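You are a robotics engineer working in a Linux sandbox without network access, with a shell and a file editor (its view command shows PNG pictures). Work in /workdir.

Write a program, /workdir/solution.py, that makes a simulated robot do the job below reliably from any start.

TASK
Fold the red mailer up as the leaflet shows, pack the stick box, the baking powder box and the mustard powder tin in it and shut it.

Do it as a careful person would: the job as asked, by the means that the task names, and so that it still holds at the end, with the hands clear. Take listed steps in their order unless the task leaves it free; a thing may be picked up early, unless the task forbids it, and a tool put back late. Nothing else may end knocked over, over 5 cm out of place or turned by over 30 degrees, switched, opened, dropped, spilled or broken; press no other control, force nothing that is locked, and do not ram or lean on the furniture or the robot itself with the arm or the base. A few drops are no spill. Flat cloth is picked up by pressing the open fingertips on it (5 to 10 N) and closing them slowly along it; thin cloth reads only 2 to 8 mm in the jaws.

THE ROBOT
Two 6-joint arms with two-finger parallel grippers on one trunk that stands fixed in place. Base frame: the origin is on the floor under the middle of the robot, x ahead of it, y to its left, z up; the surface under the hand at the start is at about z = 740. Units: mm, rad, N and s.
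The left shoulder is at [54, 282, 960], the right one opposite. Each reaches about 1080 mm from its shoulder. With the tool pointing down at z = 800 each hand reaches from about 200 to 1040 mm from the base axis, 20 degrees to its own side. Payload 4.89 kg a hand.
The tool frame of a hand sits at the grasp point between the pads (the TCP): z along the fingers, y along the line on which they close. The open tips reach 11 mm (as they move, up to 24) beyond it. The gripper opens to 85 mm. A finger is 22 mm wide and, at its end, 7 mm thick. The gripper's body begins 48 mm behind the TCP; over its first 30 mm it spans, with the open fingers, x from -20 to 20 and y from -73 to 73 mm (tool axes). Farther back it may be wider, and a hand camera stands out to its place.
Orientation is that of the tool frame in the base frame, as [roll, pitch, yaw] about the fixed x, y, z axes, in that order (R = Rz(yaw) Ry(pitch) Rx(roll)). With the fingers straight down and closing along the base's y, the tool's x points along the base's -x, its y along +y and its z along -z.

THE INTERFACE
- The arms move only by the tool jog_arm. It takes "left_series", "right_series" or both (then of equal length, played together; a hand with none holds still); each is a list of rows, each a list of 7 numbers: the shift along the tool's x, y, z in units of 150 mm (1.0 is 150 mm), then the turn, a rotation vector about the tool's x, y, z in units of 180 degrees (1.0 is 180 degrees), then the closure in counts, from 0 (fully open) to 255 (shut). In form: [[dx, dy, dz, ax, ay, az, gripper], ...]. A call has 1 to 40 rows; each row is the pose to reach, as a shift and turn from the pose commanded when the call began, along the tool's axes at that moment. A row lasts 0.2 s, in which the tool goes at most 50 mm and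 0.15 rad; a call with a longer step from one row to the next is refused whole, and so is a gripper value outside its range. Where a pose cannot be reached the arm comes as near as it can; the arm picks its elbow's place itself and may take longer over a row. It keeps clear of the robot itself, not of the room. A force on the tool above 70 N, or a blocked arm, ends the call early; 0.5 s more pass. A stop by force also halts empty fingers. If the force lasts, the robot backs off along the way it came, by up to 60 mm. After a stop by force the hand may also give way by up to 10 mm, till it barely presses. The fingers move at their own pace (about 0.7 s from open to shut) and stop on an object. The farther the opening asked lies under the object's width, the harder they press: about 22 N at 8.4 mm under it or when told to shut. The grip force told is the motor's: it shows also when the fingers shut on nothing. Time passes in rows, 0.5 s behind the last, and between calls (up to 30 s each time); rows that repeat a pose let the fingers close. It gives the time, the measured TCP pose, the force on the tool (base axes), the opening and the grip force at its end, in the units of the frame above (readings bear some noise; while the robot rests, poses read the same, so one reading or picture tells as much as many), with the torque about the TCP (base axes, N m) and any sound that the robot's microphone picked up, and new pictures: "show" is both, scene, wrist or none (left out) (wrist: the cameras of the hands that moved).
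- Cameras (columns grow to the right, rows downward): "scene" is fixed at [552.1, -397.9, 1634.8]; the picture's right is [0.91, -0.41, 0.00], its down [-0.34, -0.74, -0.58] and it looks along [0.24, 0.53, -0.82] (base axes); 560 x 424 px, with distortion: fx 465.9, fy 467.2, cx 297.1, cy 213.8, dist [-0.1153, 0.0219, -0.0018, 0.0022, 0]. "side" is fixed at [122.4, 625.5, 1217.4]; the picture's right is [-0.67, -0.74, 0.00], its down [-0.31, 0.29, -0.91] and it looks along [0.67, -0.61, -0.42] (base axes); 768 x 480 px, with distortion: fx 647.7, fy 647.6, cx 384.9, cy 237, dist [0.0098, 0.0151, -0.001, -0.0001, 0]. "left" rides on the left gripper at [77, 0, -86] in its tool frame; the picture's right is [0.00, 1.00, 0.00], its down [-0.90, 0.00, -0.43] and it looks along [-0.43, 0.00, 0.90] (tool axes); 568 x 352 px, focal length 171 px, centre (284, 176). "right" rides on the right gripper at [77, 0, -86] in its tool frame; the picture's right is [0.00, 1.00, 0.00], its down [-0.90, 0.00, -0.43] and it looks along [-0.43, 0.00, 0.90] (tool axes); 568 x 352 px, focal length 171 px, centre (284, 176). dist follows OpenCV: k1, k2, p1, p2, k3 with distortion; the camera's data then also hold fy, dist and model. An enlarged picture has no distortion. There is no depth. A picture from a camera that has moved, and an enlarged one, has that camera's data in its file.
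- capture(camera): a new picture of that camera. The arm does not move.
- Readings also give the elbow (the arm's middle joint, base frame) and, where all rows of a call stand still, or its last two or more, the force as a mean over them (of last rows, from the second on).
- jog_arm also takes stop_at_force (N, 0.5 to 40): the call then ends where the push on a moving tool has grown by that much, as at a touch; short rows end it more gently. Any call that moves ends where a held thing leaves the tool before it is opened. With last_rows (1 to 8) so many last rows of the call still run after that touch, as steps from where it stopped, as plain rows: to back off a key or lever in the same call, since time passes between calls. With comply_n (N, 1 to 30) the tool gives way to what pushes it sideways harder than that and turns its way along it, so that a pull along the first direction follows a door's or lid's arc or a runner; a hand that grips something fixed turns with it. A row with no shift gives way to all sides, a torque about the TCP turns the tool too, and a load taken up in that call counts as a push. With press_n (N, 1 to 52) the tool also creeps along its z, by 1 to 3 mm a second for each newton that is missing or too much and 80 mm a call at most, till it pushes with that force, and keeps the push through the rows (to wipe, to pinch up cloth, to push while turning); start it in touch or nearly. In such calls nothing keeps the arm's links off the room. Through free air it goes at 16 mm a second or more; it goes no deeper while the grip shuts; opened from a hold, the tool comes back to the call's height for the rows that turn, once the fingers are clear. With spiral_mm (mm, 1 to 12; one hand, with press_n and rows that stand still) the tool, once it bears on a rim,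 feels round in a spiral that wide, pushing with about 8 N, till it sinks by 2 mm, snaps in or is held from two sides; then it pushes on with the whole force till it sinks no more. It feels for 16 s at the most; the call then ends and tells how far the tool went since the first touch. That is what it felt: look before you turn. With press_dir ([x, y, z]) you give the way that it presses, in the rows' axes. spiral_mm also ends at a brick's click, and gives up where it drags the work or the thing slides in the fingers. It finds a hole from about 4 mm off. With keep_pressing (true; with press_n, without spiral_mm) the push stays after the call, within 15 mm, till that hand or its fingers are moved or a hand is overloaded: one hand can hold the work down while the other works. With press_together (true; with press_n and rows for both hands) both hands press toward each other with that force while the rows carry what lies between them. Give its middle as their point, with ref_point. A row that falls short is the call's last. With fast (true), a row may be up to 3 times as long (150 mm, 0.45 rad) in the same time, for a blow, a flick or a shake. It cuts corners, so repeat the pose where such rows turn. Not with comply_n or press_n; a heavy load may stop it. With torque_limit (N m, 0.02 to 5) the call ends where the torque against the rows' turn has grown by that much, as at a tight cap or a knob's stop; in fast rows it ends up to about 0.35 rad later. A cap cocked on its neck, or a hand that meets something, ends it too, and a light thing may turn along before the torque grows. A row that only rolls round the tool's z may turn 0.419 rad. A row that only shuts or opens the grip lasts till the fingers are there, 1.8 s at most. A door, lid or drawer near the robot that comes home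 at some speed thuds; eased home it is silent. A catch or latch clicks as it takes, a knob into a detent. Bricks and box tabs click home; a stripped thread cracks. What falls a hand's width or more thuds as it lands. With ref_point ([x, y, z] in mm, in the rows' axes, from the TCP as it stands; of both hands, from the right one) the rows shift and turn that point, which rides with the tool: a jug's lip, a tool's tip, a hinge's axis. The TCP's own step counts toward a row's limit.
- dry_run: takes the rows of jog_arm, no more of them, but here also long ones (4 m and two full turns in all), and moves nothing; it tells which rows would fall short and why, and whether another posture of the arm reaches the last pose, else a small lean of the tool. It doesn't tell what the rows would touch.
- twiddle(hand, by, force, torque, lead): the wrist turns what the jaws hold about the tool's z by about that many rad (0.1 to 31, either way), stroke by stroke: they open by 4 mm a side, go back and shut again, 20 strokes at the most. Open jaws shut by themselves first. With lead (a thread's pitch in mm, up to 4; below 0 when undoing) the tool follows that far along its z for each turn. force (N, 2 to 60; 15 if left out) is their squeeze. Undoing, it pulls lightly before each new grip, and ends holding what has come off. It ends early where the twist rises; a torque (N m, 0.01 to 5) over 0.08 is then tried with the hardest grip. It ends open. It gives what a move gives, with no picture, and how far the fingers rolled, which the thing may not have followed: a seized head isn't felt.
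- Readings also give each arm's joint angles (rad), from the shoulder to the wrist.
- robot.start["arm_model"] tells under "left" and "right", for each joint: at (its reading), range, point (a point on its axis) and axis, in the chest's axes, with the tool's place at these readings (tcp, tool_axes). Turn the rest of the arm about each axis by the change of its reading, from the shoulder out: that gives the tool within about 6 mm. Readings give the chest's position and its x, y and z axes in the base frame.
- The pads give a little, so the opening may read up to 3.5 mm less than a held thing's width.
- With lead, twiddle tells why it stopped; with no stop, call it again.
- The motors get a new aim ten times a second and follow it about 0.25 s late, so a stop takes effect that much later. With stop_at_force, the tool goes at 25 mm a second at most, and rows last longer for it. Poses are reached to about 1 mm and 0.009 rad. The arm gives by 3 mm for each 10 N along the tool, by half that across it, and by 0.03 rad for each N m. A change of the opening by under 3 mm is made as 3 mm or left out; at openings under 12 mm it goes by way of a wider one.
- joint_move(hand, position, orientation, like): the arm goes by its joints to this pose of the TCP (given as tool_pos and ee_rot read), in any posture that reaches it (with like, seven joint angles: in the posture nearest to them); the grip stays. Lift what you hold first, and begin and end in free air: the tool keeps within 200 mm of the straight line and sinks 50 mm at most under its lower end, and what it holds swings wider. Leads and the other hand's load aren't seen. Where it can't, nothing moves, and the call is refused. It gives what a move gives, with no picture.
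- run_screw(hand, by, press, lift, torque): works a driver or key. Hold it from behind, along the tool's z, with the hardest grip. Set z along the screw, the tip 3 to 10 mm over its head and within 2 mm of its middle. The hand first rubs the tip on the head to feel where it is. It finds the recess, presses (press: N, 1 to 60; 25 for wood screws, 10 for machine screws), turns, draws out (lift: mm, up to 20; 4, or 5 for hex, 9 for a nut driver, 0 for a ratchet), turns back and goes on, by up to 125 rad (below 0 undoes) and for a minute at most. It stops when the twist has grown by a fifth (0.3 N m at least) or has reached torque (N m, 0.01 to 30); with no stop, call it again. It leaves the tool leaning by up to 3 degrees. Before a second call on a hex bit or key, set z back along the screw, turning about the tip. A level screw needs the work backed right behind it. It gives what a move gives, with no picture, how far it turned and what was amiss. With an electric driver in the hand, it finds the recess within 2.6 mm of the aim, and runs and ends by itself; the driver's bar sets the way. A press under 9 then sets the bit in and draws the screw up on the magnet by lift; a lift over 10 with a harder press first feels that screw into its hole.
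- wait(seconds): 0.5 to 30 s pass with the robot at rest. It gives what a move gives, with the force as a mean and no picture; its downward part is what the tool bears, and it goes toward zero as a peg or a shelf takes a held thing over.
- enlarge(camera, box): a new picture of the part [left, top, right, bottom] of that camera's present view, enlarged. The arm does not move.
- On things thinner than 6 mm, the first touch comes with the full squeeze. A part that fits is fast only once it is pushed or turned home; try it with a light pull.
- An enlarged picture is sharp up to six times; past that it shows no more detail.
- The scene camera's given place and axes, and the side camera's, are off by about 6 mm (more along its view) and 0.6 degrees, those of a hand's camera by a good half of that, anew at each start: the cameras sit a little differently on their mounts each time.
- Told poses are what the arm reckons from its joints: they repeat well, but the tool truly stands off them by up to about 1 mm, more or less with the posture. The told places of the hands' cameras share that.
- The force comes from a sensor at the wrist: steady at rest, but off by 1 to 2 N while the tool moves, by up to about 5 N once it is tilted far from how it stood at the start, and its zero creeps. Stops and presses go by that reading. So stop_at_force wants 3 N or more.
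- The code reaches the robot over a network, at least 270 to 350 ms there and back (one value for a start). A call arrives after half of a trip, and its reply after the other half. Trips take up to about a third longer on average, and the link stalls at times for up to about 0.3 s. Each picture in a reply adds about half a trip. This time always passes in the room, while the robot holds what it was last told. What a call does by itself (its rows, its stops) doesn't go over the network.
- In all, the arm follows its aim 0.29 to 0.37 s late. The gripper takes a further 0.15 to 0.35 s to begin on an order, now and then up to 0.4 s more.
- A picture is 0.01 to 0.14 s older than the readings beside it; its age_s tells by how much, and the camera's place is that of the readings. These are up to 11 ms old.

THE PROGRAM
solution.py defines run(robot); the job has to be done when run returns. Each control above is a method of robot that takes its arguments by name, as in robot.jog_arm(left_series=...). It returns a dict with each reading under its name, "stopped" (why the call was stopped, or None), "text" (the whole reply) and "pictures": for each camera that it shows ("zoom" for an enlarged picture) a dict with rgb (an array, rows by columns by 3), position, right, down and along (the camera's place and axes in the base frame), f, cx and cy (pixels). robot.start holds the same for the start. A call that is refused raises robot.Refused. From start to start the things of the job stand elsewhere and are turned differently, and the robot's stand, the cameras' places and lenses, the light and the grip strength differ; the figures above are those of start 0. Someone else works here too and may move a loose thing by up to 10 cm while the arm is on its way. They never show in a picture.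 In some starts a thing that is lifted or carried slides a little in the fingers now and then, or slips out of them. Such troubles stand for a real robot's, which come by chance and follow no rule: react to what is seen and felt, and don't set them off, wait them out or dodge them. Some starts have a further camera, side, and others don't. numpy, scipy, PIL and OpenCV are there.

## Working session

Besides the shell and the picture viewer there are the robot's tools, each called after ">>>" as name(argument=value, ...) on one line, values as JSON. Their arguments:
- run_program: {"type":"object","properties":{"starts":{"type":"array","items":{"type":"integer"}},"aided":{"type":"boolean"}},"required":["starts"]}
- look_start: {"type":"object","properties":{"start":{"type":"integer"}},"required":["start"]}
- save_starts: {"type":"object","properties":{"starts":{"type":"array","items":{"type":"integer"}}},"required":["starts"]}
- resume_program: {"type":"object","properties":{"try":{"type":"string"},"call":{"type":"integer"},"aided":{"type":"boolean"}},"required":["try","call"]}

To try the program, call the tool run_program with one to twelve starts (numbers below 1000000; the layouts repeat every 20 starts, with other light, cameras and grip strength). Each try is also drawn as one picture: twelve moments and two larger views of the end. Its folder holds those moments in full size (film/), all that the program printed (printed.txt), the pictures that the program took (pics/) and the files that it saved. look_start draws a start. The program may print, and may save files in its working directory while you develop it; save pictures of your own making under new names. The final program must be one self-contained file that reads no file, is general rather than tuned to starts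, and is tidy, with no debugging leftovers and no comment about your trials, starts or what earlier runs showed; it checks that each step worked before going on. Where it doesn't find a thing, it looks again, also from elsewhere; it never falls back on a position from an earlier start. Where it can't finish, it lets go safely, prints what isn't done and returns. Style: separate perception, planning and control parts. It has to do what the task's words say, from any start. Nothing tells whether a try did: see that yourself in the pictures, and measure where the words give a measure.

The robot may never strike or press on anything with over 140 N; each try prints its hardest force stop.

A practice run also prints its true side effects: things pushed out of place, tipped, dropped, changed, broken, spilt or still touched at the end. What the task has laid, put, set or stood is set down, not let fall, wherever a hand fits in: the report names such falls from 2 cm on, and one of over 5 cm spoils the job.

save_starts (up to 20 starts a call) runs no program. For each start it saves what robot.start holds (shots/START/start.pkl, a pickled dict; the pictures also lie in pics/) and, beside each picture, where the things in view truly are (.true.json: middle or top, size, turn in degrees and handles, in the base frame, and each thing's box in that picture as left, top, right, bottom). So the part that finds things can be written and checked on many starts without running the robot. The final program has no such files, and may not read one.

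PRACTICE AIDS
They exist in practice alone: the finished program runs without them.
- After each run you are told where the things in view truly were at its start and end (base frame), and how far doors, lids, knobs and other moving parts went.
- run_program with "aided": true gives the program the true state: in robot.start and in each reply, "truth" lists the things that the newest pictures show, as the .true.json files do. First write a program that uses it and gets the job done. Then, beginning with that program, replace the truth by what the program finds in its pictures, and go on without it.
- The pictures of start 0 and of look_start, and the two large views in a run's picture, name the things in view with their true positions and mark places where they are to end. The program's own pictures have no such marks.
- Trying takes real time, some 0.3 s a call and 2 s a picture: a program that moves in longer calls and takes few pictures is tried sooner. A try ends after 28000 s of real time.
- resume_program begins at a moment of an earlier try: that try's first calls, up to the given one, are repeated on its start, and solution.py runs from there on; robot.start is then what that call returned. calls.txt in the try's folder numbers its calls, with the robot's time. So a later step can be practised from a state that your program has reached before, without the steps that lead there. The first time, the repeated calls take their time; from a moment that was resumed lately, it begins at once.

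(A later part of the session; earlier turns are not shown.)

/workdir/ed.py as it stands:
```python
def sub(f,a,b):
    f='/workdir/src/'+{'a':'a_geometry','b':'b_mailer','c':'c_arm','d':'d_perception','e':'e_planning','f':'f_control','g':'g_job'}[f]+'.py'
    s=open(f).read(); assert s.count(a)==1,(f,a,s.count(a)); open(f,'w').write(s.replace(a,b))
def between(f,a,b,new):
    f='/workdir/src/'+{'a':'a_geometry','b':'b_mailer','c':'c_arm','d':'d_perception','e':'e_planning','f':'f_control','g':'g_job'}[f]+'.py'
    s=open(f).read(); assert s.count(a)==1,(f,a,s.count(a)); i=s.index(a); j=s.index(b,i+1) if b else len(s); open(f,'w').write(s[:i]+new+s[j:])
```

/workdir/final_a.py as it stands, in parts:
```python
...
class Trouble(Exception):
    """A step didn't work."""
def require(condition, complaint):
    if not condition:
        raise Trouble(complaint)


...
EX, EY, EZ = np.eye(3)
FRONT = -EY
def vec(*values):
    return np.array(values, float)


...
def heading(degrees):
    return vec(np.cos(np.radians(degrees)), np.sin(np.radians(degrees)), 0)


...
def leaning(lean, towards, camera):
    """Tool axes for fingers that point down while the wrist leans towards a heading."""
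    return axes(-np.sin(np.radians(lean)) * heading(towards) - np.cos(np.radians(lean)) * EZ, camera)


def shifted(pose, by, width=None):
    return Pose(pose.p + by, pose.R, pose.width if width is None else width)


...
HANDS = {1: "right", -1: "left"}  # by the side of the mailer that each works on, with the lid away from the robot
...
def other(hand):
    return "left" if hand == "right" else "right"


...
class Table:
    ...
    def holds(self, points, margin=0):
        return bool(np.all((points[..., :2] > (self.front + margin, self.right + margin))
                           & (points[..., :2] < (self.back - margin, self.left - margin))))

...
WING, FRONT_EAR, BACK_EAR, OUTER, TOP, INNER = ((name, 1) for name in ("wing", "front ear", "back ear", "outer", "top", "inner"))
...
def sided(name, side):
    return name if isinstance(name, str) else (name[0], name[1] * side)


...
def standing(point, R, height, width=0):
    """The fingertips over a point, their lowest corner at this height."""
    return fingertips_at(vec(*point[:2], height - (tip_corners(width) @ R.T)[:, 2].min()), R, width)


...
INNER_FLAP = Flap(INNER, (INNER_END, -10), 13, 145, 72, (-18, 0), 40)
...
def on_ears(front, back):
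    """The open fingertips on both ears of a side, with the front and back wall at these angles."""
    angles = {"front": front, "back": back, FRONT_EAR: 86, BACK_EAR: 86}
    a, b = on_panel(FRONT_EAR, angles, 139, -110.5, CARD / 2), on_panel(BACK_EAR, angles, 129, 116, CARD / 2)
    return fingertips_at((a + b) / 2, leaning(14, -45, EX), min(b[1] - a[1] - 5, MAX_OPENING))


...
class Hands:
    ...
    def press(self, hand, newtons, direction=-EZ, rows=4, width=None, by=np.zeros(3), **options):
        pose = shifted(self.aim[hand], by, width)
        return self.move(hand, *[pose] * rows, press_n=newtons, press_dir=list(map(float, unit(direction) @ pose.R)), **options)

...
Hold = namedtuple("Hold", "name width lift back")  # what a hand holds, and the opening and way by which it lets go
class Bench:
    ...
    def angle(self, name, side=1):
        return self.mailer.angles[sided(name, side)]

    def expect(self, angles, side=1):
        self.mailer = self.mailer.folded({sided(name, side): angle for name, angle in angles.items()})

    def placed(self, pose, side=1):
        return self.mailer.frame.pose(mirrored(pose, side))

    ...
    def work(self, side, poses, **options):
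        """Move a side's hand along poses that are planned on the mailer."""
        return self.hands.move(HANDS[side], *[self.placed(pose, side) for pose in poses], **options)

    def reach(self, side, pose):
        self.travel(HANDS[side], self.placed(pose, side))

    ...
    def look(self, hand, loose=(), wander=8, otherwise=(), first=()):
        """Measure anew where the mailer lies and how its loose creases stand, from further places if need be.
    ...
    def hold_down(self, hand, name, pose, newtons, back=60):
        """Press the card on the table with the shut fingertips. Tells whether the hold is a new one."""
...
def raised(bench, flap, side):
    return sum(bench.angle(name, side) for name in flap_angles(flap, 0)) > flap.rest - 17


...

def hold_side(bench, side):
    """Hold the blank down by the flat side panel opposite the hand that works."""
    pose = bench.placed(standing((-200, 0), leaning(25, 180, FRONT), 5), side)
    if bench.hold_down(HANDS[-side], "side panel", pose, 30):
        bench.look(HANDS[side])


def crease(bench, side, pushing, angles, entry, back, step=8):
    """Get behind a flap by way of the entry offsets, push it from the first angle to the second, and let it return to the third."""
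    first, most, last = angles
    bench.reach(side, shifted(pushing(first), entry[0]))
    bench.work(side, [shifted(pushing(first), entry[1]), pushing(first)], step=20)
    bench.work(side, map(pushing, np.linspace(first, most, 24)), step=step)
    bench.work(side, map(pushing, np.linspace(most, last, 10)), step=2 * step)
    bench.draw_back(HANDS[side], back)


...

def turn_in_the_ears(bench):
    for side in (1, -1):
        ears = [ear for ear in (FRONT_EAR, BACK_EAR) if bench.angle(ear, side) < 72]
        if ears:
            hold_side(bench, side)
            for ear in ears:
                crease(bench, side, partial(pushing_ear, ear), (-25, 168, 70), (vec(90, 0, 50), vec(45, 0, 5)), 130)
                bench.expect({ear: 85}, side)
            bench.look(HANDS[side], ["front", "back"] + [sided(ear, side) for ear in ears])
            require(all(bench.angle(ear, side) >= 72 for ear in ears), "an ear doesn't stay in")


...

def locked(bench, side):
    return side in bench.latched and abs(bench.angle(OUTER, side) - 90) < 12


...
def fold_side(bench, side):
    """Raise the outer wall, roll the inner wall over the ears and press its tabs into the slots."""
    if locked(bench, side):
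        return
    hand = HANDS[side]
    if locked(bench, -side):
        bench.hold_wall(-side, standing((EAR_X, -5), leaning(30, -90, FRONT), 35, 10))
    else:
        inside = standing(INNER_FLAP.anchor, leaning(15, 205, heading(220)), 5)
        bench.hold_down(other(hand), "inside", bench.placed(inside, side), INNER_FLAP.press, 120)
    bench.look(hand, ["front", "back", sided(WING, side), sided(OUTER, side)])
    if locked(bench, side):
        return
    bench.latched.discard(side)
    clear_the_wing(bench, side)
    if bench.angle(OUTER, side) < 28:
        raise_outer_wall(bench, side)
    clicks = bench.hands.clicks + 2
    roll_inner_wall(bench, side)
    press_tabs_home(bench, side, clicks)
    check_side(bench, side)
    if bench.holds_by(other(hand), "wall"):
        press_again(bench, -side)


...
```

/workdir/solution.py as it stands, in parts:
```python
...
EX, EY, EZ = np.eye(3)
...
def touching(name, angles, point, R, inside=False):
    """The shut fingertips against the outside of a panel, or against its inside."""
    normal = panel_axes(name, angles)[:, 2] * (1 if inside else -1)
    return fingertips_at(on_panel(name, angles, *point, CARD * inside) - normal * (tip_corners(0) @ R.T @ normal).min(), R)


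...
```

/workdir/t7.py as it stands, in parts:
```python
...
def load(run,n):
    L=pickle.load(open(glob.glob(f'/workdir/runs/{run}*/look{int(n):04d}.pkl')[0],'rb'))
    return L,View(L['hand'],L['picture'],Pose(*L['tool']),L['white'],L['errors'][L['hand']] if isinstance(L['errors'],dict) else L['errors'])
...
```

```bash
cd /workdir && cat src/a_geometry.py src/b_mailer.py; cat x2.py; cat build.py; cat ed.py
```

```text
"""Fold the red mailer, pack the three things into it and shut it.

Parts: geometry, models (mailer, things, arms), perception, planning, control, and the job itself.
Lengths are in mm and forces in N; hinge and lean angles are in degrees.
"""
from collections import namedtuple
from functools import partial
from itertools import product

import cv2
import numpy as np
from scipy.spatial.transform import Rotation


class Trouble(Exception):
    """A step didn't work."""


def require(condition, complaint):
    if not condition:
        raise Trouble(complaint)


# ======================================================================================
# Geometry
# ======================================================================================

Pose = namedtuple("Pose", "p R width", defaults=[None])  # TCP, tool axes, opening (None: as it is)
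EX, EY, EZ = np.eye(3)
FRONT = -EY


def vec(*values):
    return np.array(values, float)


def unit(v):
    return np.asarray(v, float) / np.linalg.norm(v)


def rot(vector):
    return Rotation.from_rotvec(vector).as_matrix()


def rotvec(R):
    return Rotation.from_matrix(R).as_rotvec()


def wrap(angle):
    return (angle + np.pi) % (2 * np.pi) - np.pi


def heading(degrees):
    return vec(np.cos(np.radians(degrees)), np.sin(np.radians(degrees)), 0)


def axes(z, x):
    """Tool axes with the fingers along z and the camera as nearly towards x as can be."""
    z = unit(z)
    x = unit(x - z * np.dot(x, z))
    return np.c_[x, np.cross(z, x), z]


def leaning(lean, towards, camera):
    """Tool axes for fingers that point down while the wrist leans towards a heading."""
    return axes(-np.sin(np.radians(lean)) * heading(towards) - np.cos(np.radians(lean)) * EZ, camera)


def shifted(pose, by, width=None):
    return Pose(pose.p + by, pose.R, pose.width if width is None else width)


def withdrawn(pose, by, width=None):
    return shifted(pose, -by * pose.R[:, 2], width)


def mirrored(pose, side):
    """A pose planned for the mailer's right side (+1), as it is needed on the given side."""
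    flip = vec(side, 1, 1)
    return Pose(pose.p * flip, flip[:, None] * pose.R * vec(1, side, 1), pose.width)


def stages(keys, parts):
    """Rows that lead through the given key rows, each leg cut into so many parts."""
    keys = np.array(keys, float)
    return [a + (b - a) * k / parts for a, b in zip(keys, keys[1:]) for k in range(1, parts + 1)]


class Frame:
    """An upright frame on the table."""

    def __init__(self, origin, yaw):
        self.origin, self.yaw = np.array(origin, float), float(wrap(yaw))
        self.R = rot(EZ * yaw)

    def point(self, p):
        return self.origin + np.asarray(p, float) @ self.R.T

    def local(self, p):
        return (np.asarray(p, float) - self.origin) @ self.R

    def pose(self, pose):
        return Pose(self.point(pose.p), self.R @ pose.R, pose.width)


# ======================================================================================
# Model of the mailer and of the things
# ======================================================================================
# The mailer's frame lies on the table under the middle of its base: Y to the lid, X to the right.
# Points of a panel are given where they lie on the flat blank.

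TABLE_LEVEL, CARD, WALL_HEIGHT = 740.0, 3.0, 70.0
WALL_Y, FRONT_END, LID_Y, TUCK_Y = 56.5, -123.5, 123.5, 233.0
EAR_X, WING_X, WING_END = 95.0, 87.0, 145.5
OUTER_X, TOP_X, INNER_X, INNER_END = 98.3, 165.3, 172.1, 237.3
PACKING_SPACE = (-86, -50, -5), (86, 60, 32)  # what lies between these corners is clear of the wings and the tuck flap

Panel = namedtuple("Panel", "parent hinge outward pieces")  # pieces: convex outlines


def both_halves(*half):
    return list(half) + [(-x, y) for x, y in reversed(half)]


def strip(x0, x1, y0, y1):
    return [(x0, y0), (x1, y0), (x1, y1), (x0, y1)]


def build_panels():
    ear = [(EAR_X, 60), (144, 60), (147.5, 63.5), (147.5, 106), (122, 120), (EAR_X, 121.5)]
    wing = [(WING_X, 126), (104, 130.5), (118, 140), (133, 156), (WING_END, 173), (WING_END, 207), (WING_X, 227)]
    front_half = [(10, FRONT_END), (EAR_X, FRONT_END), (EAR_X, -WALL_Y), (10, -WALL_Y)]
    panels = {
        "base": Panel(None, None, None, [strip(-89.8, 89.8, -WALL_Y, WALL_Y)]),
        "front": Panel("base", (0, -WALL_Y), -EY, [front_half, [(-x, y) for x, y in front_half], strip(-10, 10, -114, -WALL_Y)]),
        "back": Panel("base", (0, WALL_Y), EY, [strip(-EAR_X, EAR_X, WALL_Y, LID_Y)]),
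        "lid": Panel("back", (0, LID_Y), EY, [strip(-WING_X, WING_X, LID_Y, TUCK_Y)]),
        "tuck": Panel("lid", (0, TUCK_Y), EY, [both_halves((83, TUCK_Y), (83, 274), (80, 284), (73, 291.5), (62, 295))])}
    for side in (1, -1):
        def add(name, parent, x, outline):
            panels[name, side] = Panel(parent, (side * x, 0), side * EX, [[(side * u, v) for u, v in outline]])
        add("wing", "lid", WING_X, wing)
        add("front ear", "front", EAR_X, [(x, -y) for x, y in ear])
        add("back ear", "back", EAR_X, ear)
        add("outer", "base", OUTER_X, strip(OUTER_X, TOP_X, -58, 58))
        add("top", ("outer", side), TOP_X, strip(TOP_X, INNER_X, -54, 54))
        add("inner", ("top", side), INNER_X, [(INNER_X, -54), (INNER_END, -51), (INNER_END, 51), (INNER_X, 54)])
        panels["base"].pieces.extend(strip(side * 89.8, side * OUTER_X, *span) for span in ((-WALL_Y, -42), (-19, 19), (42, WALL_Y)))
        panels["base"].pieces.append(strip(side * 94.3, side * OUTER_X, -42, 42))
    return panels


PANELS = build_panels()
HINGES = list(PANELS)[1:]


def placements(angles):
    """For each panel the turn and shift that take its points from the flat blank to the folded one."""
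    placed = {"base": (np.eye(3), np.zeros(3))}
    for name in HINGES:
        panel = PANELS[name]
        R, t = placed[panel.parent]
        hinge, a = vec(*panel.hinge, CARD / 2), np.radians(angles.get(name, 0))
        tilt = np.outer(EZ, panel.outward) - np.outer(panel.outward, EZ)
        fold = np.eye(3) + np.sin(a) * tilt + (1 - np.cos(a)) * tilt @ tilt
        placed[name] = R @ fold, R @ (hinge - fold @ hinge) + t
    return placed


def on_panel(name, angles, *point):
    R, t = placements(angles)[name]
    return R @ point + t


def panel_axes(name, angles):
    return placements(angles)[name][0]


class Solid:
    """The card as convex slabs, with points along their edges."""

    def __init__(self, spacing=5.0, sides=16):
        self.outlines, owners, planes, cuts, marks = [], [], [], [], []
        for index, (name, panel) in enumerate(PANELS.items()):
            folds = [p for key, p in PANELS.items() if p.parent and name in (key, p.parent)]
            for piece in panel.pieces:
                corners = np.c_[piece, np.zeros(len(piece))]
                faces, cut = [(0, 0, 1, CARD), (0, 0, -1, 0)], [False, False]
                for a, b in zip(corners, np.roll(corners, -1, 0)):
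                    normal = unit(np.cross(b - a, EZ))
                    normal *= np.sign(normal @ (a - corners.mean(0)))
                    faces.append((*normal, normal @ a))
                    cut.append(not any(np.abs((np.array([a, b]) - (*f.hinge, 0)) @ f.outward).max() < 0.1 for f in folds))
                    count = max(1, int(np.linalg.norm(b - a) / spacing))
                    marks += [(index, *(a + (b - a) * (k + 0.5) / count + z * EZ), *unit(b - a)) for k in range(count) for z in (0, CARD)]
                planes.append(faces + faces[:1] * (sides - len(faces)))
                cuts.append(cut + cut[:1] * (sides - len(cut)))
                owners.append(index)
                self.outlines.append(corners + CARD / 2 * EZ)
        self.owners, self.planes, self.cuts = np.array(owners), np.array(planes), np.array(cuts)
        marks = np.array(marks)
        self.mark_owners, self.marks, self.tangents = marks[:, 0].astype(int), marks[:, 1:4], marks[:, 4:]
        self.corners = np.vstack(self.outlines)
        self.corner_owners = np.repeat(self.owners, [len(outline) for outline in self.outlines])
        self.splits = np.cumsum([len(outline) for outline in self.outlines])[:-1]


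SOLID = Solid()


class Mailer:
    """Where the mailer lies and how far each crease is folded."""

    def __init__(self, frame, angles=()):
        self.frame, self.angles = frame, {**dict.fromkeys(HINGES, 0.0), **dict(angles)}
        placed = placements(self.angles).values()
        self.turns = frame.R @ np.array([R for R, _ in placed])
        self.shifts = frame.point([t for _, t in placed])

    @classmethod
    def from_values(cls, values):
        return cls(Frame(values[:3], np.radians(values[3])), zip(HINGES, values[4:]))

    def values(self):
        return vec(*self.frame.origin, np.degrees(self.frame.yaw), *self.angles.values())

    def folded(self, angles):
        return Mailer(self.frame, {**self.angles, **angles})

    def place(self, owners, points):
        return np.einsum("nij,nj->ni", self.turns[owners], points) + self.shifts[owners]

    def corners(self):
        return self.place(SOLID.corner_owners, SOLID.corners)

    def distance(self, points):
        """How far these points are from the card, at least."""
        local = np.einsum("pji,pnj->pni", self.turns[SOLID.owners], points - self.shifts[SOLID.owners, None])
        return (local @ SOLID.planes[..., :3].transpose(0, 2, 1) - SOLID.planes[:, None, :, 3]).max(2).min(0)

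    def cast(self, origin, rays):
        """For each ray how far along it meets the card, and whether it meets a red face there rather than a cut edge."""
        depth, red = np.full(len(rays), np.inf), np.zeros(len(rays), bool)
        for owner, planes, cuts in zip(SOLID.owners, SOLID.planes, SOLID.cuts):
            normals = planes[:, :3] @ self.turns[owner].T
            slope = rays @ normals.T + 1e-12
            t = (planes[:, 3] - normals @ (origin - self.shifts[owner])) / slope
            entries = np.where(slope < 0, t, -np.inf)
            entry = entries.max(1)
            hit = (entry > 0) & (entry < np.where(slope > 0, t, np.inf).min(1)) & (entry < depth)
            depth[hit], red[hit] = entry[hit], ~cuts[entries[hit].argmax(1)]
        return depth, red


Thing = namedtuple("Thing", "name length width hues saturation")
THING_HEIGHT = 18.0
STICK_BOX = Thing("stick box", 120, 36, (205, 240), 0.2)
POWDER_BOX = Thing("baking powder box", 75, 48, (105, 160), 0.16)
TIN = Thing("mustard powder tin", 51, 51, (36, 66), 0.28)
THINGS = STICK_BOX, POWDER_BOX, TIN


def thing_outline(thing):
    if thing is TIN:
        return np.array([heading(a) * thing.width / 2 for a in range(0, 360, 15)])
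    return np.c_[strip(-thing.length / 2, thing.length / 2, -thing.width / 2, thing.width / 2), np.zeros(4)]


def thing_corners(thing, frame):
    outline = thing_outline(thing)
    return frame.point(np.r_[outline, outline + THING_HEIGHT * EZ])


def thing_distance(thing, frame, points):
    outside = np.abs(frame.local(points) - THING_HEIGHT / 2 * EZ) - vec(thing.length, thing.width, THING_HEIGHT) / 2
    return np.linalg.norm(np.maximum(outside, 0), axis=-1)



VARIANTS=[(139,129,0,0),(139,129,3,0),(139,129,-3,0),(139,129,0,-3),(139,129,0,3),(139,129,5,0),(139,129,-5,0),(139,129,0,0)]
def truth_now(b):
    T={}
    for cam in ('scene','right'):
        r=_spy.r.capture(camera=cam); T.update({t['name'].replace('red mailer ',''):t for t in r['truth']})
    b.hands.readings.update({k:v for k,v in r.items() if k.startswith(('left_','right_'))})
    m=T['red mailer']; F=Frame((*m['centre'][:2],740),np.radians(m['yaw']))
    A={}
    b.hands.picture('right',F.point([(97,y,z) for y in (-50,50) for z in (20,60)])); U=_spy.truth; T.update(U); T.pop('front wall',0); T.pop('back wall',0); T.update({k:v for k,v in U.items()})
    for w,e,k in (('front','right front ear',FRONT_EAR),('back','right back ear',BACK_EAR)):
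        if e not in T:
            A[k]=83; A[w]=T.get(w+' wall',{'now':{'front':78.7,'back':76.9}[w]})['now']; print('no',e); continue
        A[k]=T[e]['now']; y=F.local(T[e]['centre'])[1]
        A[w]=T[w+' wall']['now'] if w+' wall' in T else min(np.arange(55,95,.5),key=lambda a:abs(on_panel(k,{w:a,k:A[k]},121.2,90.7*(1 if w=='back' else -1),1.5)[1]-y))
    return F,A
def on_ears2(front,back,xf,xb,ef,eb):
    angles = {"front": front, "back": back, FRONT_EAR: ef, BACK_EAR: eb}
    h=lambda x: np.interp(x,(95,122,147.5),(121.5,120,106))
    a, b = on_panel(FRONT_EAR, angles, xf, -h(xf), CARD / 2), on_panel(BACK_EAR, angles, xb, h(xb), CARD / 2)
    return fingertips_at((a + b) / 2, leaning(14, -45, EX), min(b[1] - a[1] - 5, MAX_OPENING))
def experiment(b):
    hands=b.hands; hand='right'; side=1; b.holds={}
    F,A=truth_now(b)
    for h in b.arms:
        hands.sync(h); hands.aim[h]=hands.aim[h]._replace(width=min(85,hands.opening(h)))
    for i,(xf,xb,dy,dx) in enumerate(VARIANTS):
        F,A=truth_now(b)
        b.mailer=Mailer(Frame(F.point((dx,dy,0)),F.yaw),{'lid':10,**A,**{sided(k,-1):v for k,v in {**side_angles(90,213,7),FRONT_EAR:90,BACK_EAR:90}.items()}})
        poses=[on_ears2(*w,xf,xb,min(A[FRONT_EAR]+1,86),min(A[BACK_EAR]+1,86)) for w in np.linspace((min(A['front'],69),min(A['back'],67)),(90,90),5)]
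        if i: hands.move(hand,b.placed(shifted(poses[0],45*EZ)))
        else: b.reach(side, shifted(poses[0], 45 * EZ))
        b.work(side, [shifted(poses[0], 14 * EZ)])
        b.work(side, [shifted(poses[0], -16 * EZ)], step=3, stop_at_force=4)
        for p, q in zip(poses, poses[1:]):
            hands.press(hand, 8, rows=3)
            hands.press(hand, 8, rows=2, width=q.width, by=(b.placed(q, side).p - b.placed(p, side).p) * (1, 1, 0))
        z0=hands.aim[hand].p[2]-740
        hands.press(hand, 20, rows=6, keep_pressing=True)
        z1=hands.aim[hand].p[2]-740
        _spy.r.wait(seconds=3)
        F2,B=truth_now(b)
        f=lambda A:' '.join(f'{A[k]:.0f}' for k in ('front','back',FRONT_EAR,BACK_EAR))
        print((xf,xb,dy,dx),f'w {poses[0].width:.0f}>{poses[-1].width:.0f} |',f(A),'->',f(B),f'| plan {poses[-1].p[2]:.1f} z {z0:.1f} {z1:.1f} {hands.measured(hand).p[2]-740:.1f} F {hands.force(hand)[2]:.0f} moved',F.local(F2.point((97,0,0)))[:2]-(97,0))
        hands.sync(hand); hands.move(hand,shifted(hands.aim[hand],50*EZ),step=15); hands.sync(hand)
"""build.py [final] | [stop=prefix] [resume=RUN:call] [extra=file]"""
import sys,glob,pickle,base64,zlib
s=''.join(open(f).read() for f in sorted(glob.glob('/workdir/src/[a-g]_*.py')))
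o=dict(a.split('=') if '=' in a else (a,1) for a in sys.argv[1:])
if 'final' not in o:
    res='None'; n0=0
    if 'resume' in o:
        r,c=o['resume'].split(':'); n0=int(c); f=open(glob.glob(f'/workdir/runs/{r}*/states.pkl')[0],'rb')
        while True:
            n,name,S=pickle.load(f)
            if n==n0: break
        res=f"__import__('pickle').loads(__import__('base64').b64decode({base64.b64encode(pickle.dumps((name,S)))!r}))"
    s+=f"\n_STOP={o.get('stop')!r}\n_N0={n0}\n_RESUME={res}\n"
    if 'extra' in o: s+=open(o['extra']).read()
    s+=open('/workdir/dev.py').read()
open('/workdir/solution.py','w').write(s); compile(s,'s','exec')
def sub(f,a,b):
    f='/workdir/src/'+{'a':'a_geometry','b':'b_mailer','c':'c_arm','d':'d_perception','e':'e_planning','f':'f_control','g':'g_job'}[f]+'.py'
    s=open(f).read(); assert s.count(a)==1,(f,a,s.count(a)); open(f,'w').write(s.replace(a,b))
def between(f,a,b,new):
    f='/workdir/src/'+{'a':'a_geometry','b':'b_mailer','c':'c_arm','d':'d_perception','e':'e_planning','f':'f_control','g':'g_job'}[f]+'.py'
    s=open(f).read(); assert s.count(a)==1,(f,a,s.count(a)); i=s.index(a); j=s.index(b,i+1) if b else len(s); open(f,'w').write(s[:i]+new+s[j:])
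```

```bash
cd /workdir && cp -r src src_final_a && cat > e_.py <<'EOF'
from ed import *
between('g','def hold_side(bench, side):','def crease(','''def hold_inside(bench, side):
    """Hold the base down between the walls, by the hand opposite the one that works."""
    pose = bench.placed(standing(INNER_FLAP.anchor, leaning(15, 205, heading(220)), 5), side)
    return bench.hold_down(HANDS[-side], "inside", pose, INNER_FLAP.press, 120)


def hold_side(bench, side):
    """Hold the blank down by the side panel opposite the hand that works, as long as that lies flat."""
    pose = bench.placed(standing((-200, 0), leaning(25, 180, FRONT), 5), side)
    flat = bench.angle(OUTER, -side) < 28 and not raised(bench, INNER_FLAP, -side)
    if bench.hold_down(HANDS[-side], "side panel", pose, 30) if flat else hold_inside(bench, side):
        bench.look(HANDS[side])


''')
between('g','def turn_in_the_ears(bench):','def locked(','''def turn_in_the_ears(bench, sides=(1, -1)):
    for side in sides:
        ears = [ear for ear in (FRONT_EAR, BACK_EAR) if bench.angle(ear, side) < 72]
        if ears:
            hold_side(bench, side)
            for ear in ears:
                crease(bench, side, partial(pushing_ear, ear), (-25, 168, 70), (vec(90, 0, 50), vec(45, 0, 5)), 130)
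                bench.expect({ear: 85}, side)
            bench.look(HANDS[side], ["front", "back"] + [sided(ear, side) for ear in ears])
            require(all(bench.angle(ear, side) >= 72 for ear in ears), "an ear doesn't stay in")


def hold_ears(bench, side):
    """Press on the ears of a side, which sets the front and back wall upright for the other side's inner wall."""
    hand, hands = HANDS[side], bench.hands
    for ears in ((), (FRONT_EAR, BACK_EAR)):
        bench.look(hand, ["front", "back", *(sided(ear, side) for ear in ears)])
        require(all(bench.angle(ear, side) >= 72 for ear in ears), "an ear has come out")
        poses = [on_ears(*walls) for walls in np.linspace(np.minimum((bench.angle("front"), bench.angle("back")), (69, 67)), (90, 90), 5)]
        bench.reach(side, shifted(poses[0], 45 * EZ))
        bench.holds[hand] = Hold("ears", None, 60, 60)
        bench.work(side, [shifted(poses[0], 14 * EZ)])
        bench.work(side, [shifted(poses[0], -16 * EZ)], step=3, stop_at_force=4)
        for a, b in zip(poses, poses[1:]):
            hands.press(hand, 8, rows=3)
            hands.press(hand, 8, rows=2, width=b.width, by=(bench.placed(b, side).p - bench.placed(a, side).p) * (1, 1, 0))
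        hands.press(hand, 20, rows=6, keep_pressing=True)
        if -3 < bench.placed(poses[-1], side).p[2] - hands.aim[hand].p[2] < 18:  # the fingertips may fold in under the push
            return
    raise Trouble("the fingers find no hold on the ears")


''')
sub('g','''        inside = standing(INNER_FLAP.anchor, leaning(15, 205, heading(220)), 5)
        bench.hold_down(other(hand), "inside", bench.placed(inside, side), INNER_FLAP.press, 120)
''','''        turn_in_the_ears(bench, [-side])
        hold_inside(bench, side)
''')
EOF
python3 e_.py && python3 build.py && ls runs | tail -20; cat dev.py; grep -h -n "front.*back" runs/08[5-8]*/log.txt | head -5
```

```text
089_start105
089_start106
089_start107
089_start108
089_start109
090_start109
091_start109
092_start109
093_start109
094_start109
095_start109
096_start109
097_start109
098_start109
099_start109
100_start109
101_start109
102_start109
103_start109
104_start109


# ---------------- development harness ----------------
import pickle as _pk, time as _tm
_VERBOSE = True; _now = [None]
np.set_printoptions(precision=1, suppress=True, linewidth=220)
_N = {'front wall': 'front', 'back wall': 'back', 'lid': 'lid', 'tuck flap': 'tuck'}
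for _a, _s in (('right', 1), ('left', -1)):
    _N.update({f'{_a} {k}': (v, _s) for k, v in (('front ear', 'front ear'), ('back ear', 'back ear'), ('outer wall', 'outer'), ('wall top', 'top'), ('inner wall', 'inner'), ('lid wing', 'wing'))})
def _ab(n): return n[:2] if isinstance(n, str) else ''.join(w[0] for w in n[0].split()) + 'RL'[n[1] < 0]
class _Spy:
    def __init__(s, r): s.r, s.start, s.Refused, s.n, s.truth = r, r.start, r.Refused, _N0, {}
    def __getattr__(s, k):
        def call(**kw):
            with open('states.pkl', 'ab') as f: _pk.dump((s.n, _now[0], _state(_bench)), f)
            s.n += 1
            rep = getattr(s.r, k)(**kw)
            if rep.get('truth'): s.truth = {t['name'].replace('red mailer ', ''): t for t in rep['truth']}
            if rep.get('stopped') and 'as was asked' not in rep['stopped']: _log('STOP', rep['stopped'][:150])
            for l in rep['text'].splitlines():
                if l.startswith('heard') or 'short by' in l: _log(l[:150])
            if _VERBOSE and k == 'jog_arm' and _bench.mailer is not None:
                h = [x[:-7] for x in kw if x.endswith('_series')][0]; F = _bench.mailer.frame; m = s.truth.get('red mailer', {})
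                with open('calls_log.txt', 'a') as f: print(f'[{s.n}]', h[0], len(kw[h + '_series']), kw.get('press_n', ''), F.local(rep[h + '_tool_pos']), 'F', np.array(rep[h + '_wrist_force']) @ F.R, 'w', rep[h + '_gripper_width'],
                    m.get('centre', ''), m.get('yaw', ''), m.get('tilt', ''), ' '.join(f"{_ab(k)}={s.truth[n]['now']:.0f}" for n, k in _N.items() if abs(s.truth.get(n, {}).get('now', 0)) > 4), file=f)
            return rep
        return call
def _log(*a):
    with open('log.txt', 'a') as f: print(f'[{_spy.n}]', *a, file=f)
def _cmp(m):
    T = _spy.truth; t = T.get('red mailer'); o = ''
    if t: o = f"at {m.values()[[0,1,3]]} err {np.r_[m.frame.origin[:2]-t['centre'][:2], np.degrees(wrap(m.frame.yaw-np.radians(t['yaw'])))]} tilt {t['tilt']} "
    else: o = f"at {m.values()[[0,1,3]]} "
    for n, k in _N.items():
        tr = T.get(n, {}).get('now')
        if abs(m.angles[k]) > 4 or (tr is not None and abs(tr) > 4): o += f"{_ab(k)}={m.angles[k]:.0f}" + (f"/{tr:.0f} " if tr is not None else ' ')
    return o
_locate_mailer = locate_mailer
def locate_mailer(view, prior, loose, errors, wander):
    t = _tm.process_time(); fit = _locate_mailer(view, prior, loose, errors, wander)
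    _log('LOOK', view.hand[0], f'sup {support(fit):.2f} mis {mismatch(view, fit.mailer):.3f} {_tm.process_time()-t:.1f}s', _cmp(fit.mailer))
    _pk.dump(dict(hand=view.hand, picture=view.picture, tool=tuple(view.tool), white=_bench.white[view.hand], errors=errors, prior=[p.values() for p in prior], loose=list(loose), wander=wander,
                  truth=_spy.truth, other=tuple(_bench.hands.aim[other(view.hand)]), fit=fit.mailer.values()), open(f'look{_spy.n:04d}.pkl', 'wb'))
    return fit
_find_thing = find_thing
def find_thing(view, thing, level, **kw):
    r = _find_thing(view, thing, level, **kw); t = _spy.truth.get(thing.name)
    if r and view.f > 175: _log('THING', thing.name[:5], *[f"{o:.2f} {f.origin[:2]} {np.degrees(f.yaw):.0f}" for o, f in r[:2]], '' if not t else f"true {t['centre']} {t['yaw']} tilt {t['tilt']}")
    return r
def _traced(f, name):
    def g(*a, **k):
        _log('>', name, *[getattr(x, 'name', x) for x in a[1:] if isinstance(x, (str, int, Thing, Flap))])
        try: return f(*a, **k)
        except Trouble as e: _log('TROUBLE', name, e); raise
    return g
_recover = recover
def recover(b):
    if _STOP: raise SystemExit
    _recover(b)
for _n in 'park pry hold_side crease lift_the_lid hold_ears reopen_the_lid roll_inner_wall press_tabs_home clear_the_wing fold_side put_in recover'.split(): globals()[_n] = _traced(globals()[_n], _n)
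for _n in 'hold_down hold_wall pick search'.split(): setattr(Bench, _n, _traced(getattr(Bench, _n), _n))
_calibrate = Bench.calibrate
def _cal(self, hand):
    _calibrate(self, hand); t = self.table; _log('CAL', self.errors[hand], _cmp(self.mailer), 'table', t.front, t.back, t.right, t.left)
Bench.calibrate = _cal
_pinch = Bench.pinch
def _pin(self, hand, name, *a):
    try: _pinch(self, hand, name, *a)
    finally: _log('pinch', name, self.hands.opening(hand), self.hands.force(hand))
Bench.pinch = _pin
def _state(b):
    return dict(errors=b.errors, white=b.white, table=b.table and dict(front=b.table.front, back=b.table.back, left=b.table.left, right=b.table.right), mailer=b.mailer and b.mailer.values(),
                things={k.name: (*v.origin, v.yaw) for k, v in b.things.items()}, holds={h: (v[0] if isinstance(v[0], str) else 'x', *v[1:]) for h, v in b.holds.items()},
                aim={h: (a.p, a.R, a.width) for h, a in b.hands.aim.items()}, model=b.hands.robot.start['arm_model'], size=b.hands.readings['size'], f=b.hands.readings['f'],
                readings={k: v for k, v in b.hands.readings.items() if k.startswith(('left_', 'right_', 'chest'))})
def _stepped(name, f):
    def g(b):
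        _log('=====', name); _now[0] = name
        with open('states.pkl', 'ab') as fh: _pk.dump((_spy.n, name, _state(b)), fh)
        if _STOP and name.startswith(_STOP): raise SystemExit
        return f(b)
    return name, g
STEPS = tuple(_stepped(*s) for s in STEPS)
_init = Bench.__init__
def _binit(self, robot):
    global _bench
    _bench = self
    if _RESUME:
        S = _RESUME[1]; z = np.zeros((*S['size'], 3), np.uint8)
        robot.start = {**S['readings'], 'arm_model': S['model'], 'pictures': {h: dict(rgb=z, f=S['f']) for h in ('left', 'right')}}
        globals()['table_white'] = lambda *a: None
    _init(self, robot)
    if _RESUME:
        self.errors, self.white, self.holds = S['errors'], S['white'], {h: Hold(*v) for h, v in S['holds'].items()}
        self.table = Table.__new__(Table); self.table.__dict__.update(S['table'], level=TABLE_LEVEL)
        self.mailer = Mailer.from_values(S['mailer']); self.hands.aim = {h: Pose(*a) for h, a in S['aim'].items()}
        self.latched = {s for s in (1, -1) if abs(sum(self.angle(n, s) for n in (OUTER, TOP, INNER)) - 270) < 25}
        self.things = {t: Frame(S['things'][t.name][:3], S['things'][t.name][3]) for t in THINGS if t.name in S['things']}
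Bench.__init__ = _binit
_run = run
def run(robot):
    global _spy, STEPS
    _spy = _Spy(robot)
    if _RESUME: STEPS = STEPS[[n for n, _ in STEPS].index(_RESUME[0]):]
    if 'experiment' in globals():
        b = Bench(_spy); _now[0] = _RESUME and _RESUME[0]
        try: experiment(b)
        except Trouble as e: print('TROUBLE', e)
        return
    try: _run(_spy)
    except SystemExit: pass
27:[97] ===== raise the front and back wall
27:[95] ===== raise the front and back wall
32:[97] ===== raise the front and back wall
23:[83] ===== raise the front and back wall
26:[94] ===== raise the front and back wall
```

```bash
cd /workdir && grep -h -A1 "> hold_ears" runs/08[0-8]*/log.txt | grep LOOK | sed 's/.*tilt//' | cut -c1-150 | head -50; sed -n 236,270p runs/089_start109/calls.txt | cut -c1-150
```

```text
 0 fr=70/70 ba=64/65 li=12/11 feR=85 beR=86 feL=90/89 beL=90/89 oL=91/90 tL=7/7 iL=116/116 wL=44/45 
 0 fr=68/69 ba=62/64 li=13/10 feR=85 beR=83 feL=91/89 beL=90/89 oL=91/89 tL=7/7 iL=116/116 wL=42/43 
 0 fr=70/70 ba=64/65 li=11/11 feR=86 beR=83 feL=90/90 beL=90/90 oL=91/90 tL=7/8 iL=116/117 wL=45/45 
 0 fr=69/69 ba=62/64 li=13/12 feR=89/90 beR=90/90 oR=91/90 tR=7/8 iR=116/117 wR=43/44 feL=83 beL=83 
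 0 fr=69/70 ba=64/65 li=13/11 feR=83 beR=84 feL=90/89 beL=90/89 oL=91/89 tL=7/8 iL=116/116 wL=44/44 
 0 fr=70/70 ba=62/63 li=10/10 feR=90/89 beR=89/89 oR=89/89 tR=7/7 iR=116/118 wR=43/44 feL=85 beL=83 
 0 fr=69/70 ba=63/64 li=12/10 feR=90/89 beR=90/89 oR=91/89 tR=7/8 iR=116/118 wR=43/44 feL=85 beL=84 
 0 fr=68/69 ba=64/65 li=11/11 feR=85 beR=85 feL=89/89 beL=90/89 oL=90/90 tL=7/8 iL=116/116 wL=43/44 
 0 fr=69/69 ba=64/65 li=11/10 feR=90/89 beR=90/89 oR=90/89 tR=7/8 iR=116/116 wR=42/43 feL=84 beL=82 
 0 fr=69/69 ba=64/65 li=12/11 feR=89/89 beR=90/89 oR=90/89 tR=7/8 iR=116/117 wR=41/42 feL=85 beL=83 
 0 fr=70/70 ba=63/64 li=11/10 feR=90/89 beR=90/89 oR=91/90 tR=7/7 iR=116/118 wR=43/44 feL=85 beL=84 
 0 fr=68/69 ba=64/65 li=12/11 feR=90/89 beR=90/89 oR=90/89 tR=7/8 iR=116/116 wR=42/43 feL=84 beL=84 
 0 fr=69/69 ba=66/66 li=10/10 feR=90/89 beR=90/89 oR=91/90 tR=7/11 iR=116/113 wR=41/42 feL=85 beL=83 
 0 fr=70/70 ba=65/65 li=11/11 feR=90/89 beR=90/89 oR=90/89 tR=7/8 iR=116/116 wR=43/44 feL=85 beL=83 
 0 fr=69/69 ba=64/66 li=13/11 feR=90/89 beR=90/89 oR=91/89 tR=7/8 iR=116/117 wR=43/44 feL=85 beL=83 
 0 fr=67/67 ba=63/64 li=11/11 feR=84 beR=82 feL=89/89 beL=90/89 oL=90/90 tL=7/8 iL=116/117 wL=42/42 
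 0 fr=70/70 ba=64/65 li=11/10 feR=84 beR=85 feL=90/90 beL=90/90 oL=91/90 tL=7/8 iL=116/116 wL=44/44 
 0 fr=69/70 ba=64/65 li=12/11 feR=90/89 beR=90/89 oR=90/89 tR=7/7 iR=116/116 wR=44/45 feL=84 beL=84 
 0 fr=69/69 ba=63/64 li=11/10 feR=84 beR=84 feL=90/89 beL=90/89 oL=89/89 tL=7/7 iL=116/116 wL=43/44 
 0 fr=68/68 ba=63/64 li=12/12 feR=90/89 beR=90/89 oR=90/89 tR=7/8 iR=116/115 wR=44/45 feL=83 beL=84 
 0 fr=70/70 ba=64/65 li=10/10 feR=85 beR=81 feL=90/89 beL=90/89 oL=90/89 tL=7/8 iL=116/116 wL=43/43 
 0 fr=69/69 ba=63/64 li=11/10 feR=90/89 beR=90/89 oR=90/89 tR=7/8 iR=116/116 wR=40/41 feL=85 beL=83 
 0 fr=70/70 ba=62/64 li=13/11 feR=90/89 beR=90/89 oR=91/89 tR=7/7 iR=116/116 wR=44/44 feL=84 beL=85 
 0 fr=69/70 ba=62/64 li=12/11 feR=90/89 beR=91/89 oR=91/90 tR=7/8 iR=116/116 wR=43/44 feL=84 beL=83 
236 605.8 s jog_arm
237 607.1 s jog_arm
238 611.7 s jog_arm
239 612.0 s enlarge
240 617.2 s jog_arm
241 618.3 s jog_arm
242 620.4 s jog_arm
243 622.0 s jog_arm
244 624.5 s jog_arm
245 626.0 s jog_arm
246 627.8 s jog_arm
247 629.3 s jog_arm
248 631.0 s jog_arm
249 633.4 s jog_arm
250 635.7 s jog_arm
251 637.9 s jog_arm
252 641.8 s jog_arm
253 644.0 s jog_arm
254 646.0 s jog_arm
255 649.3 s jog_arm
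256 651.4 s jog_arm
257 652.7 s jog_arm
258 654.4 s jog_arm
259 656.0 s jog_arm
260 657.3 s jog_arm
261 661.9 s jog_arm
262 666.5 s jog_arm
263 666.8 s enlarge
264 670.8 s jog_arm
265 672.4 s jog_arm
266 675.0 s jog_arm
267 676.9 s jog_arm
268 680.7 s jog_arm
269 681.0 s enlarge
270 684.7 s jog_arm
```

```bash
cd /workdir && cat > e_.py <<'EOF'
from ed import *
between('g','def hold_side(bench, side):','def crease(','''def hold_side(bench, side):
    """Hold the blank down by the side panel opposite the hand that works, or inside once that panel has been raised."""
    if bench.angle(OUTER, -side) >= 28 or raised(bench, INNER_FLAP, -side):
        taken = hold_inside(bench, side)
    else:
        taken = bench.hold_down(HANDS[-side], "side panel", bench.placed(standing((-200, 0), leaning(25, 180, FRONT), 5), side), 30)
    if taken:
        bench.look(HANDS[side])


''')
EOF
python3 e_.py && cat > x3.py <<'EOF'

_hold_ears0 = hold_ears
_done = []
def hold_ears(bench, side):
    if _done: return _hold_ears0(bench, side)
    _done.append(1)
    v = int(round(_spy.start['left_tool_pos'][0] * 10)) % 2
    hand = HANDS[side]
    ear = (FRONT_EAR, BACK_EAR)[v]; y = (-1, 1)[v]
    print('variant', ear)
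    bench.look(hand, ["front", "back"])
    A = {"front": bench.angle("front"), "back": bench.angle("back")}
    P = lambda a: touching(ear, {**A, ear: a}, (138, y * 100), leaning(20, 0, EX), inside=True)
    bench.reach(side, shifted(P(115), 70 * EZ))
    bench.work(side, [P(115)], step=15)
    bench.work(side, [P(a) for a in np.linspace(115, 25, 12)], step=8)
    bench.work(side, [P(60), shifted(P(80), 70 * EZ)], step=15)
    return _hold_ears0(bench, side)
EOF
python3 build.py stop=fold_the_wings extra=x3.py; python3 - <<'EOF'
import pickle
for i in range(20):
    s=pickle.load(open(f'/workdir/shots/{i}/start.pkl','rb')); print(i,int(round(s['left_tool_pos'][0]*10))%2,end='; ')
EOF
grep -n "_STOP" solution.py
```

```text
0 0; 1 1; 2 1; 3 0; 4 1; 5 1; 6 1; 7 1; 8 0; 9 0; 10 0; 11 1; 12 0; 13 1; 14 0; 15 0; 16 1; 17 1; 18 1; 19 0; 2023:_STOP='fold_the_wings'
2101:    if _STOP: raise SystemExit
2123:        if _STOP and name.startswith(_STOP): raise SystemExit
```

```bash
cd /workdir && sed -i "s/    if _STOP: raise SystemExit/    if _STOP == 'zzz': raise SystemExit/" dev.py && python3 build.py "stop=fold the wings" extra=x3.py
```

```text
(no output)
```

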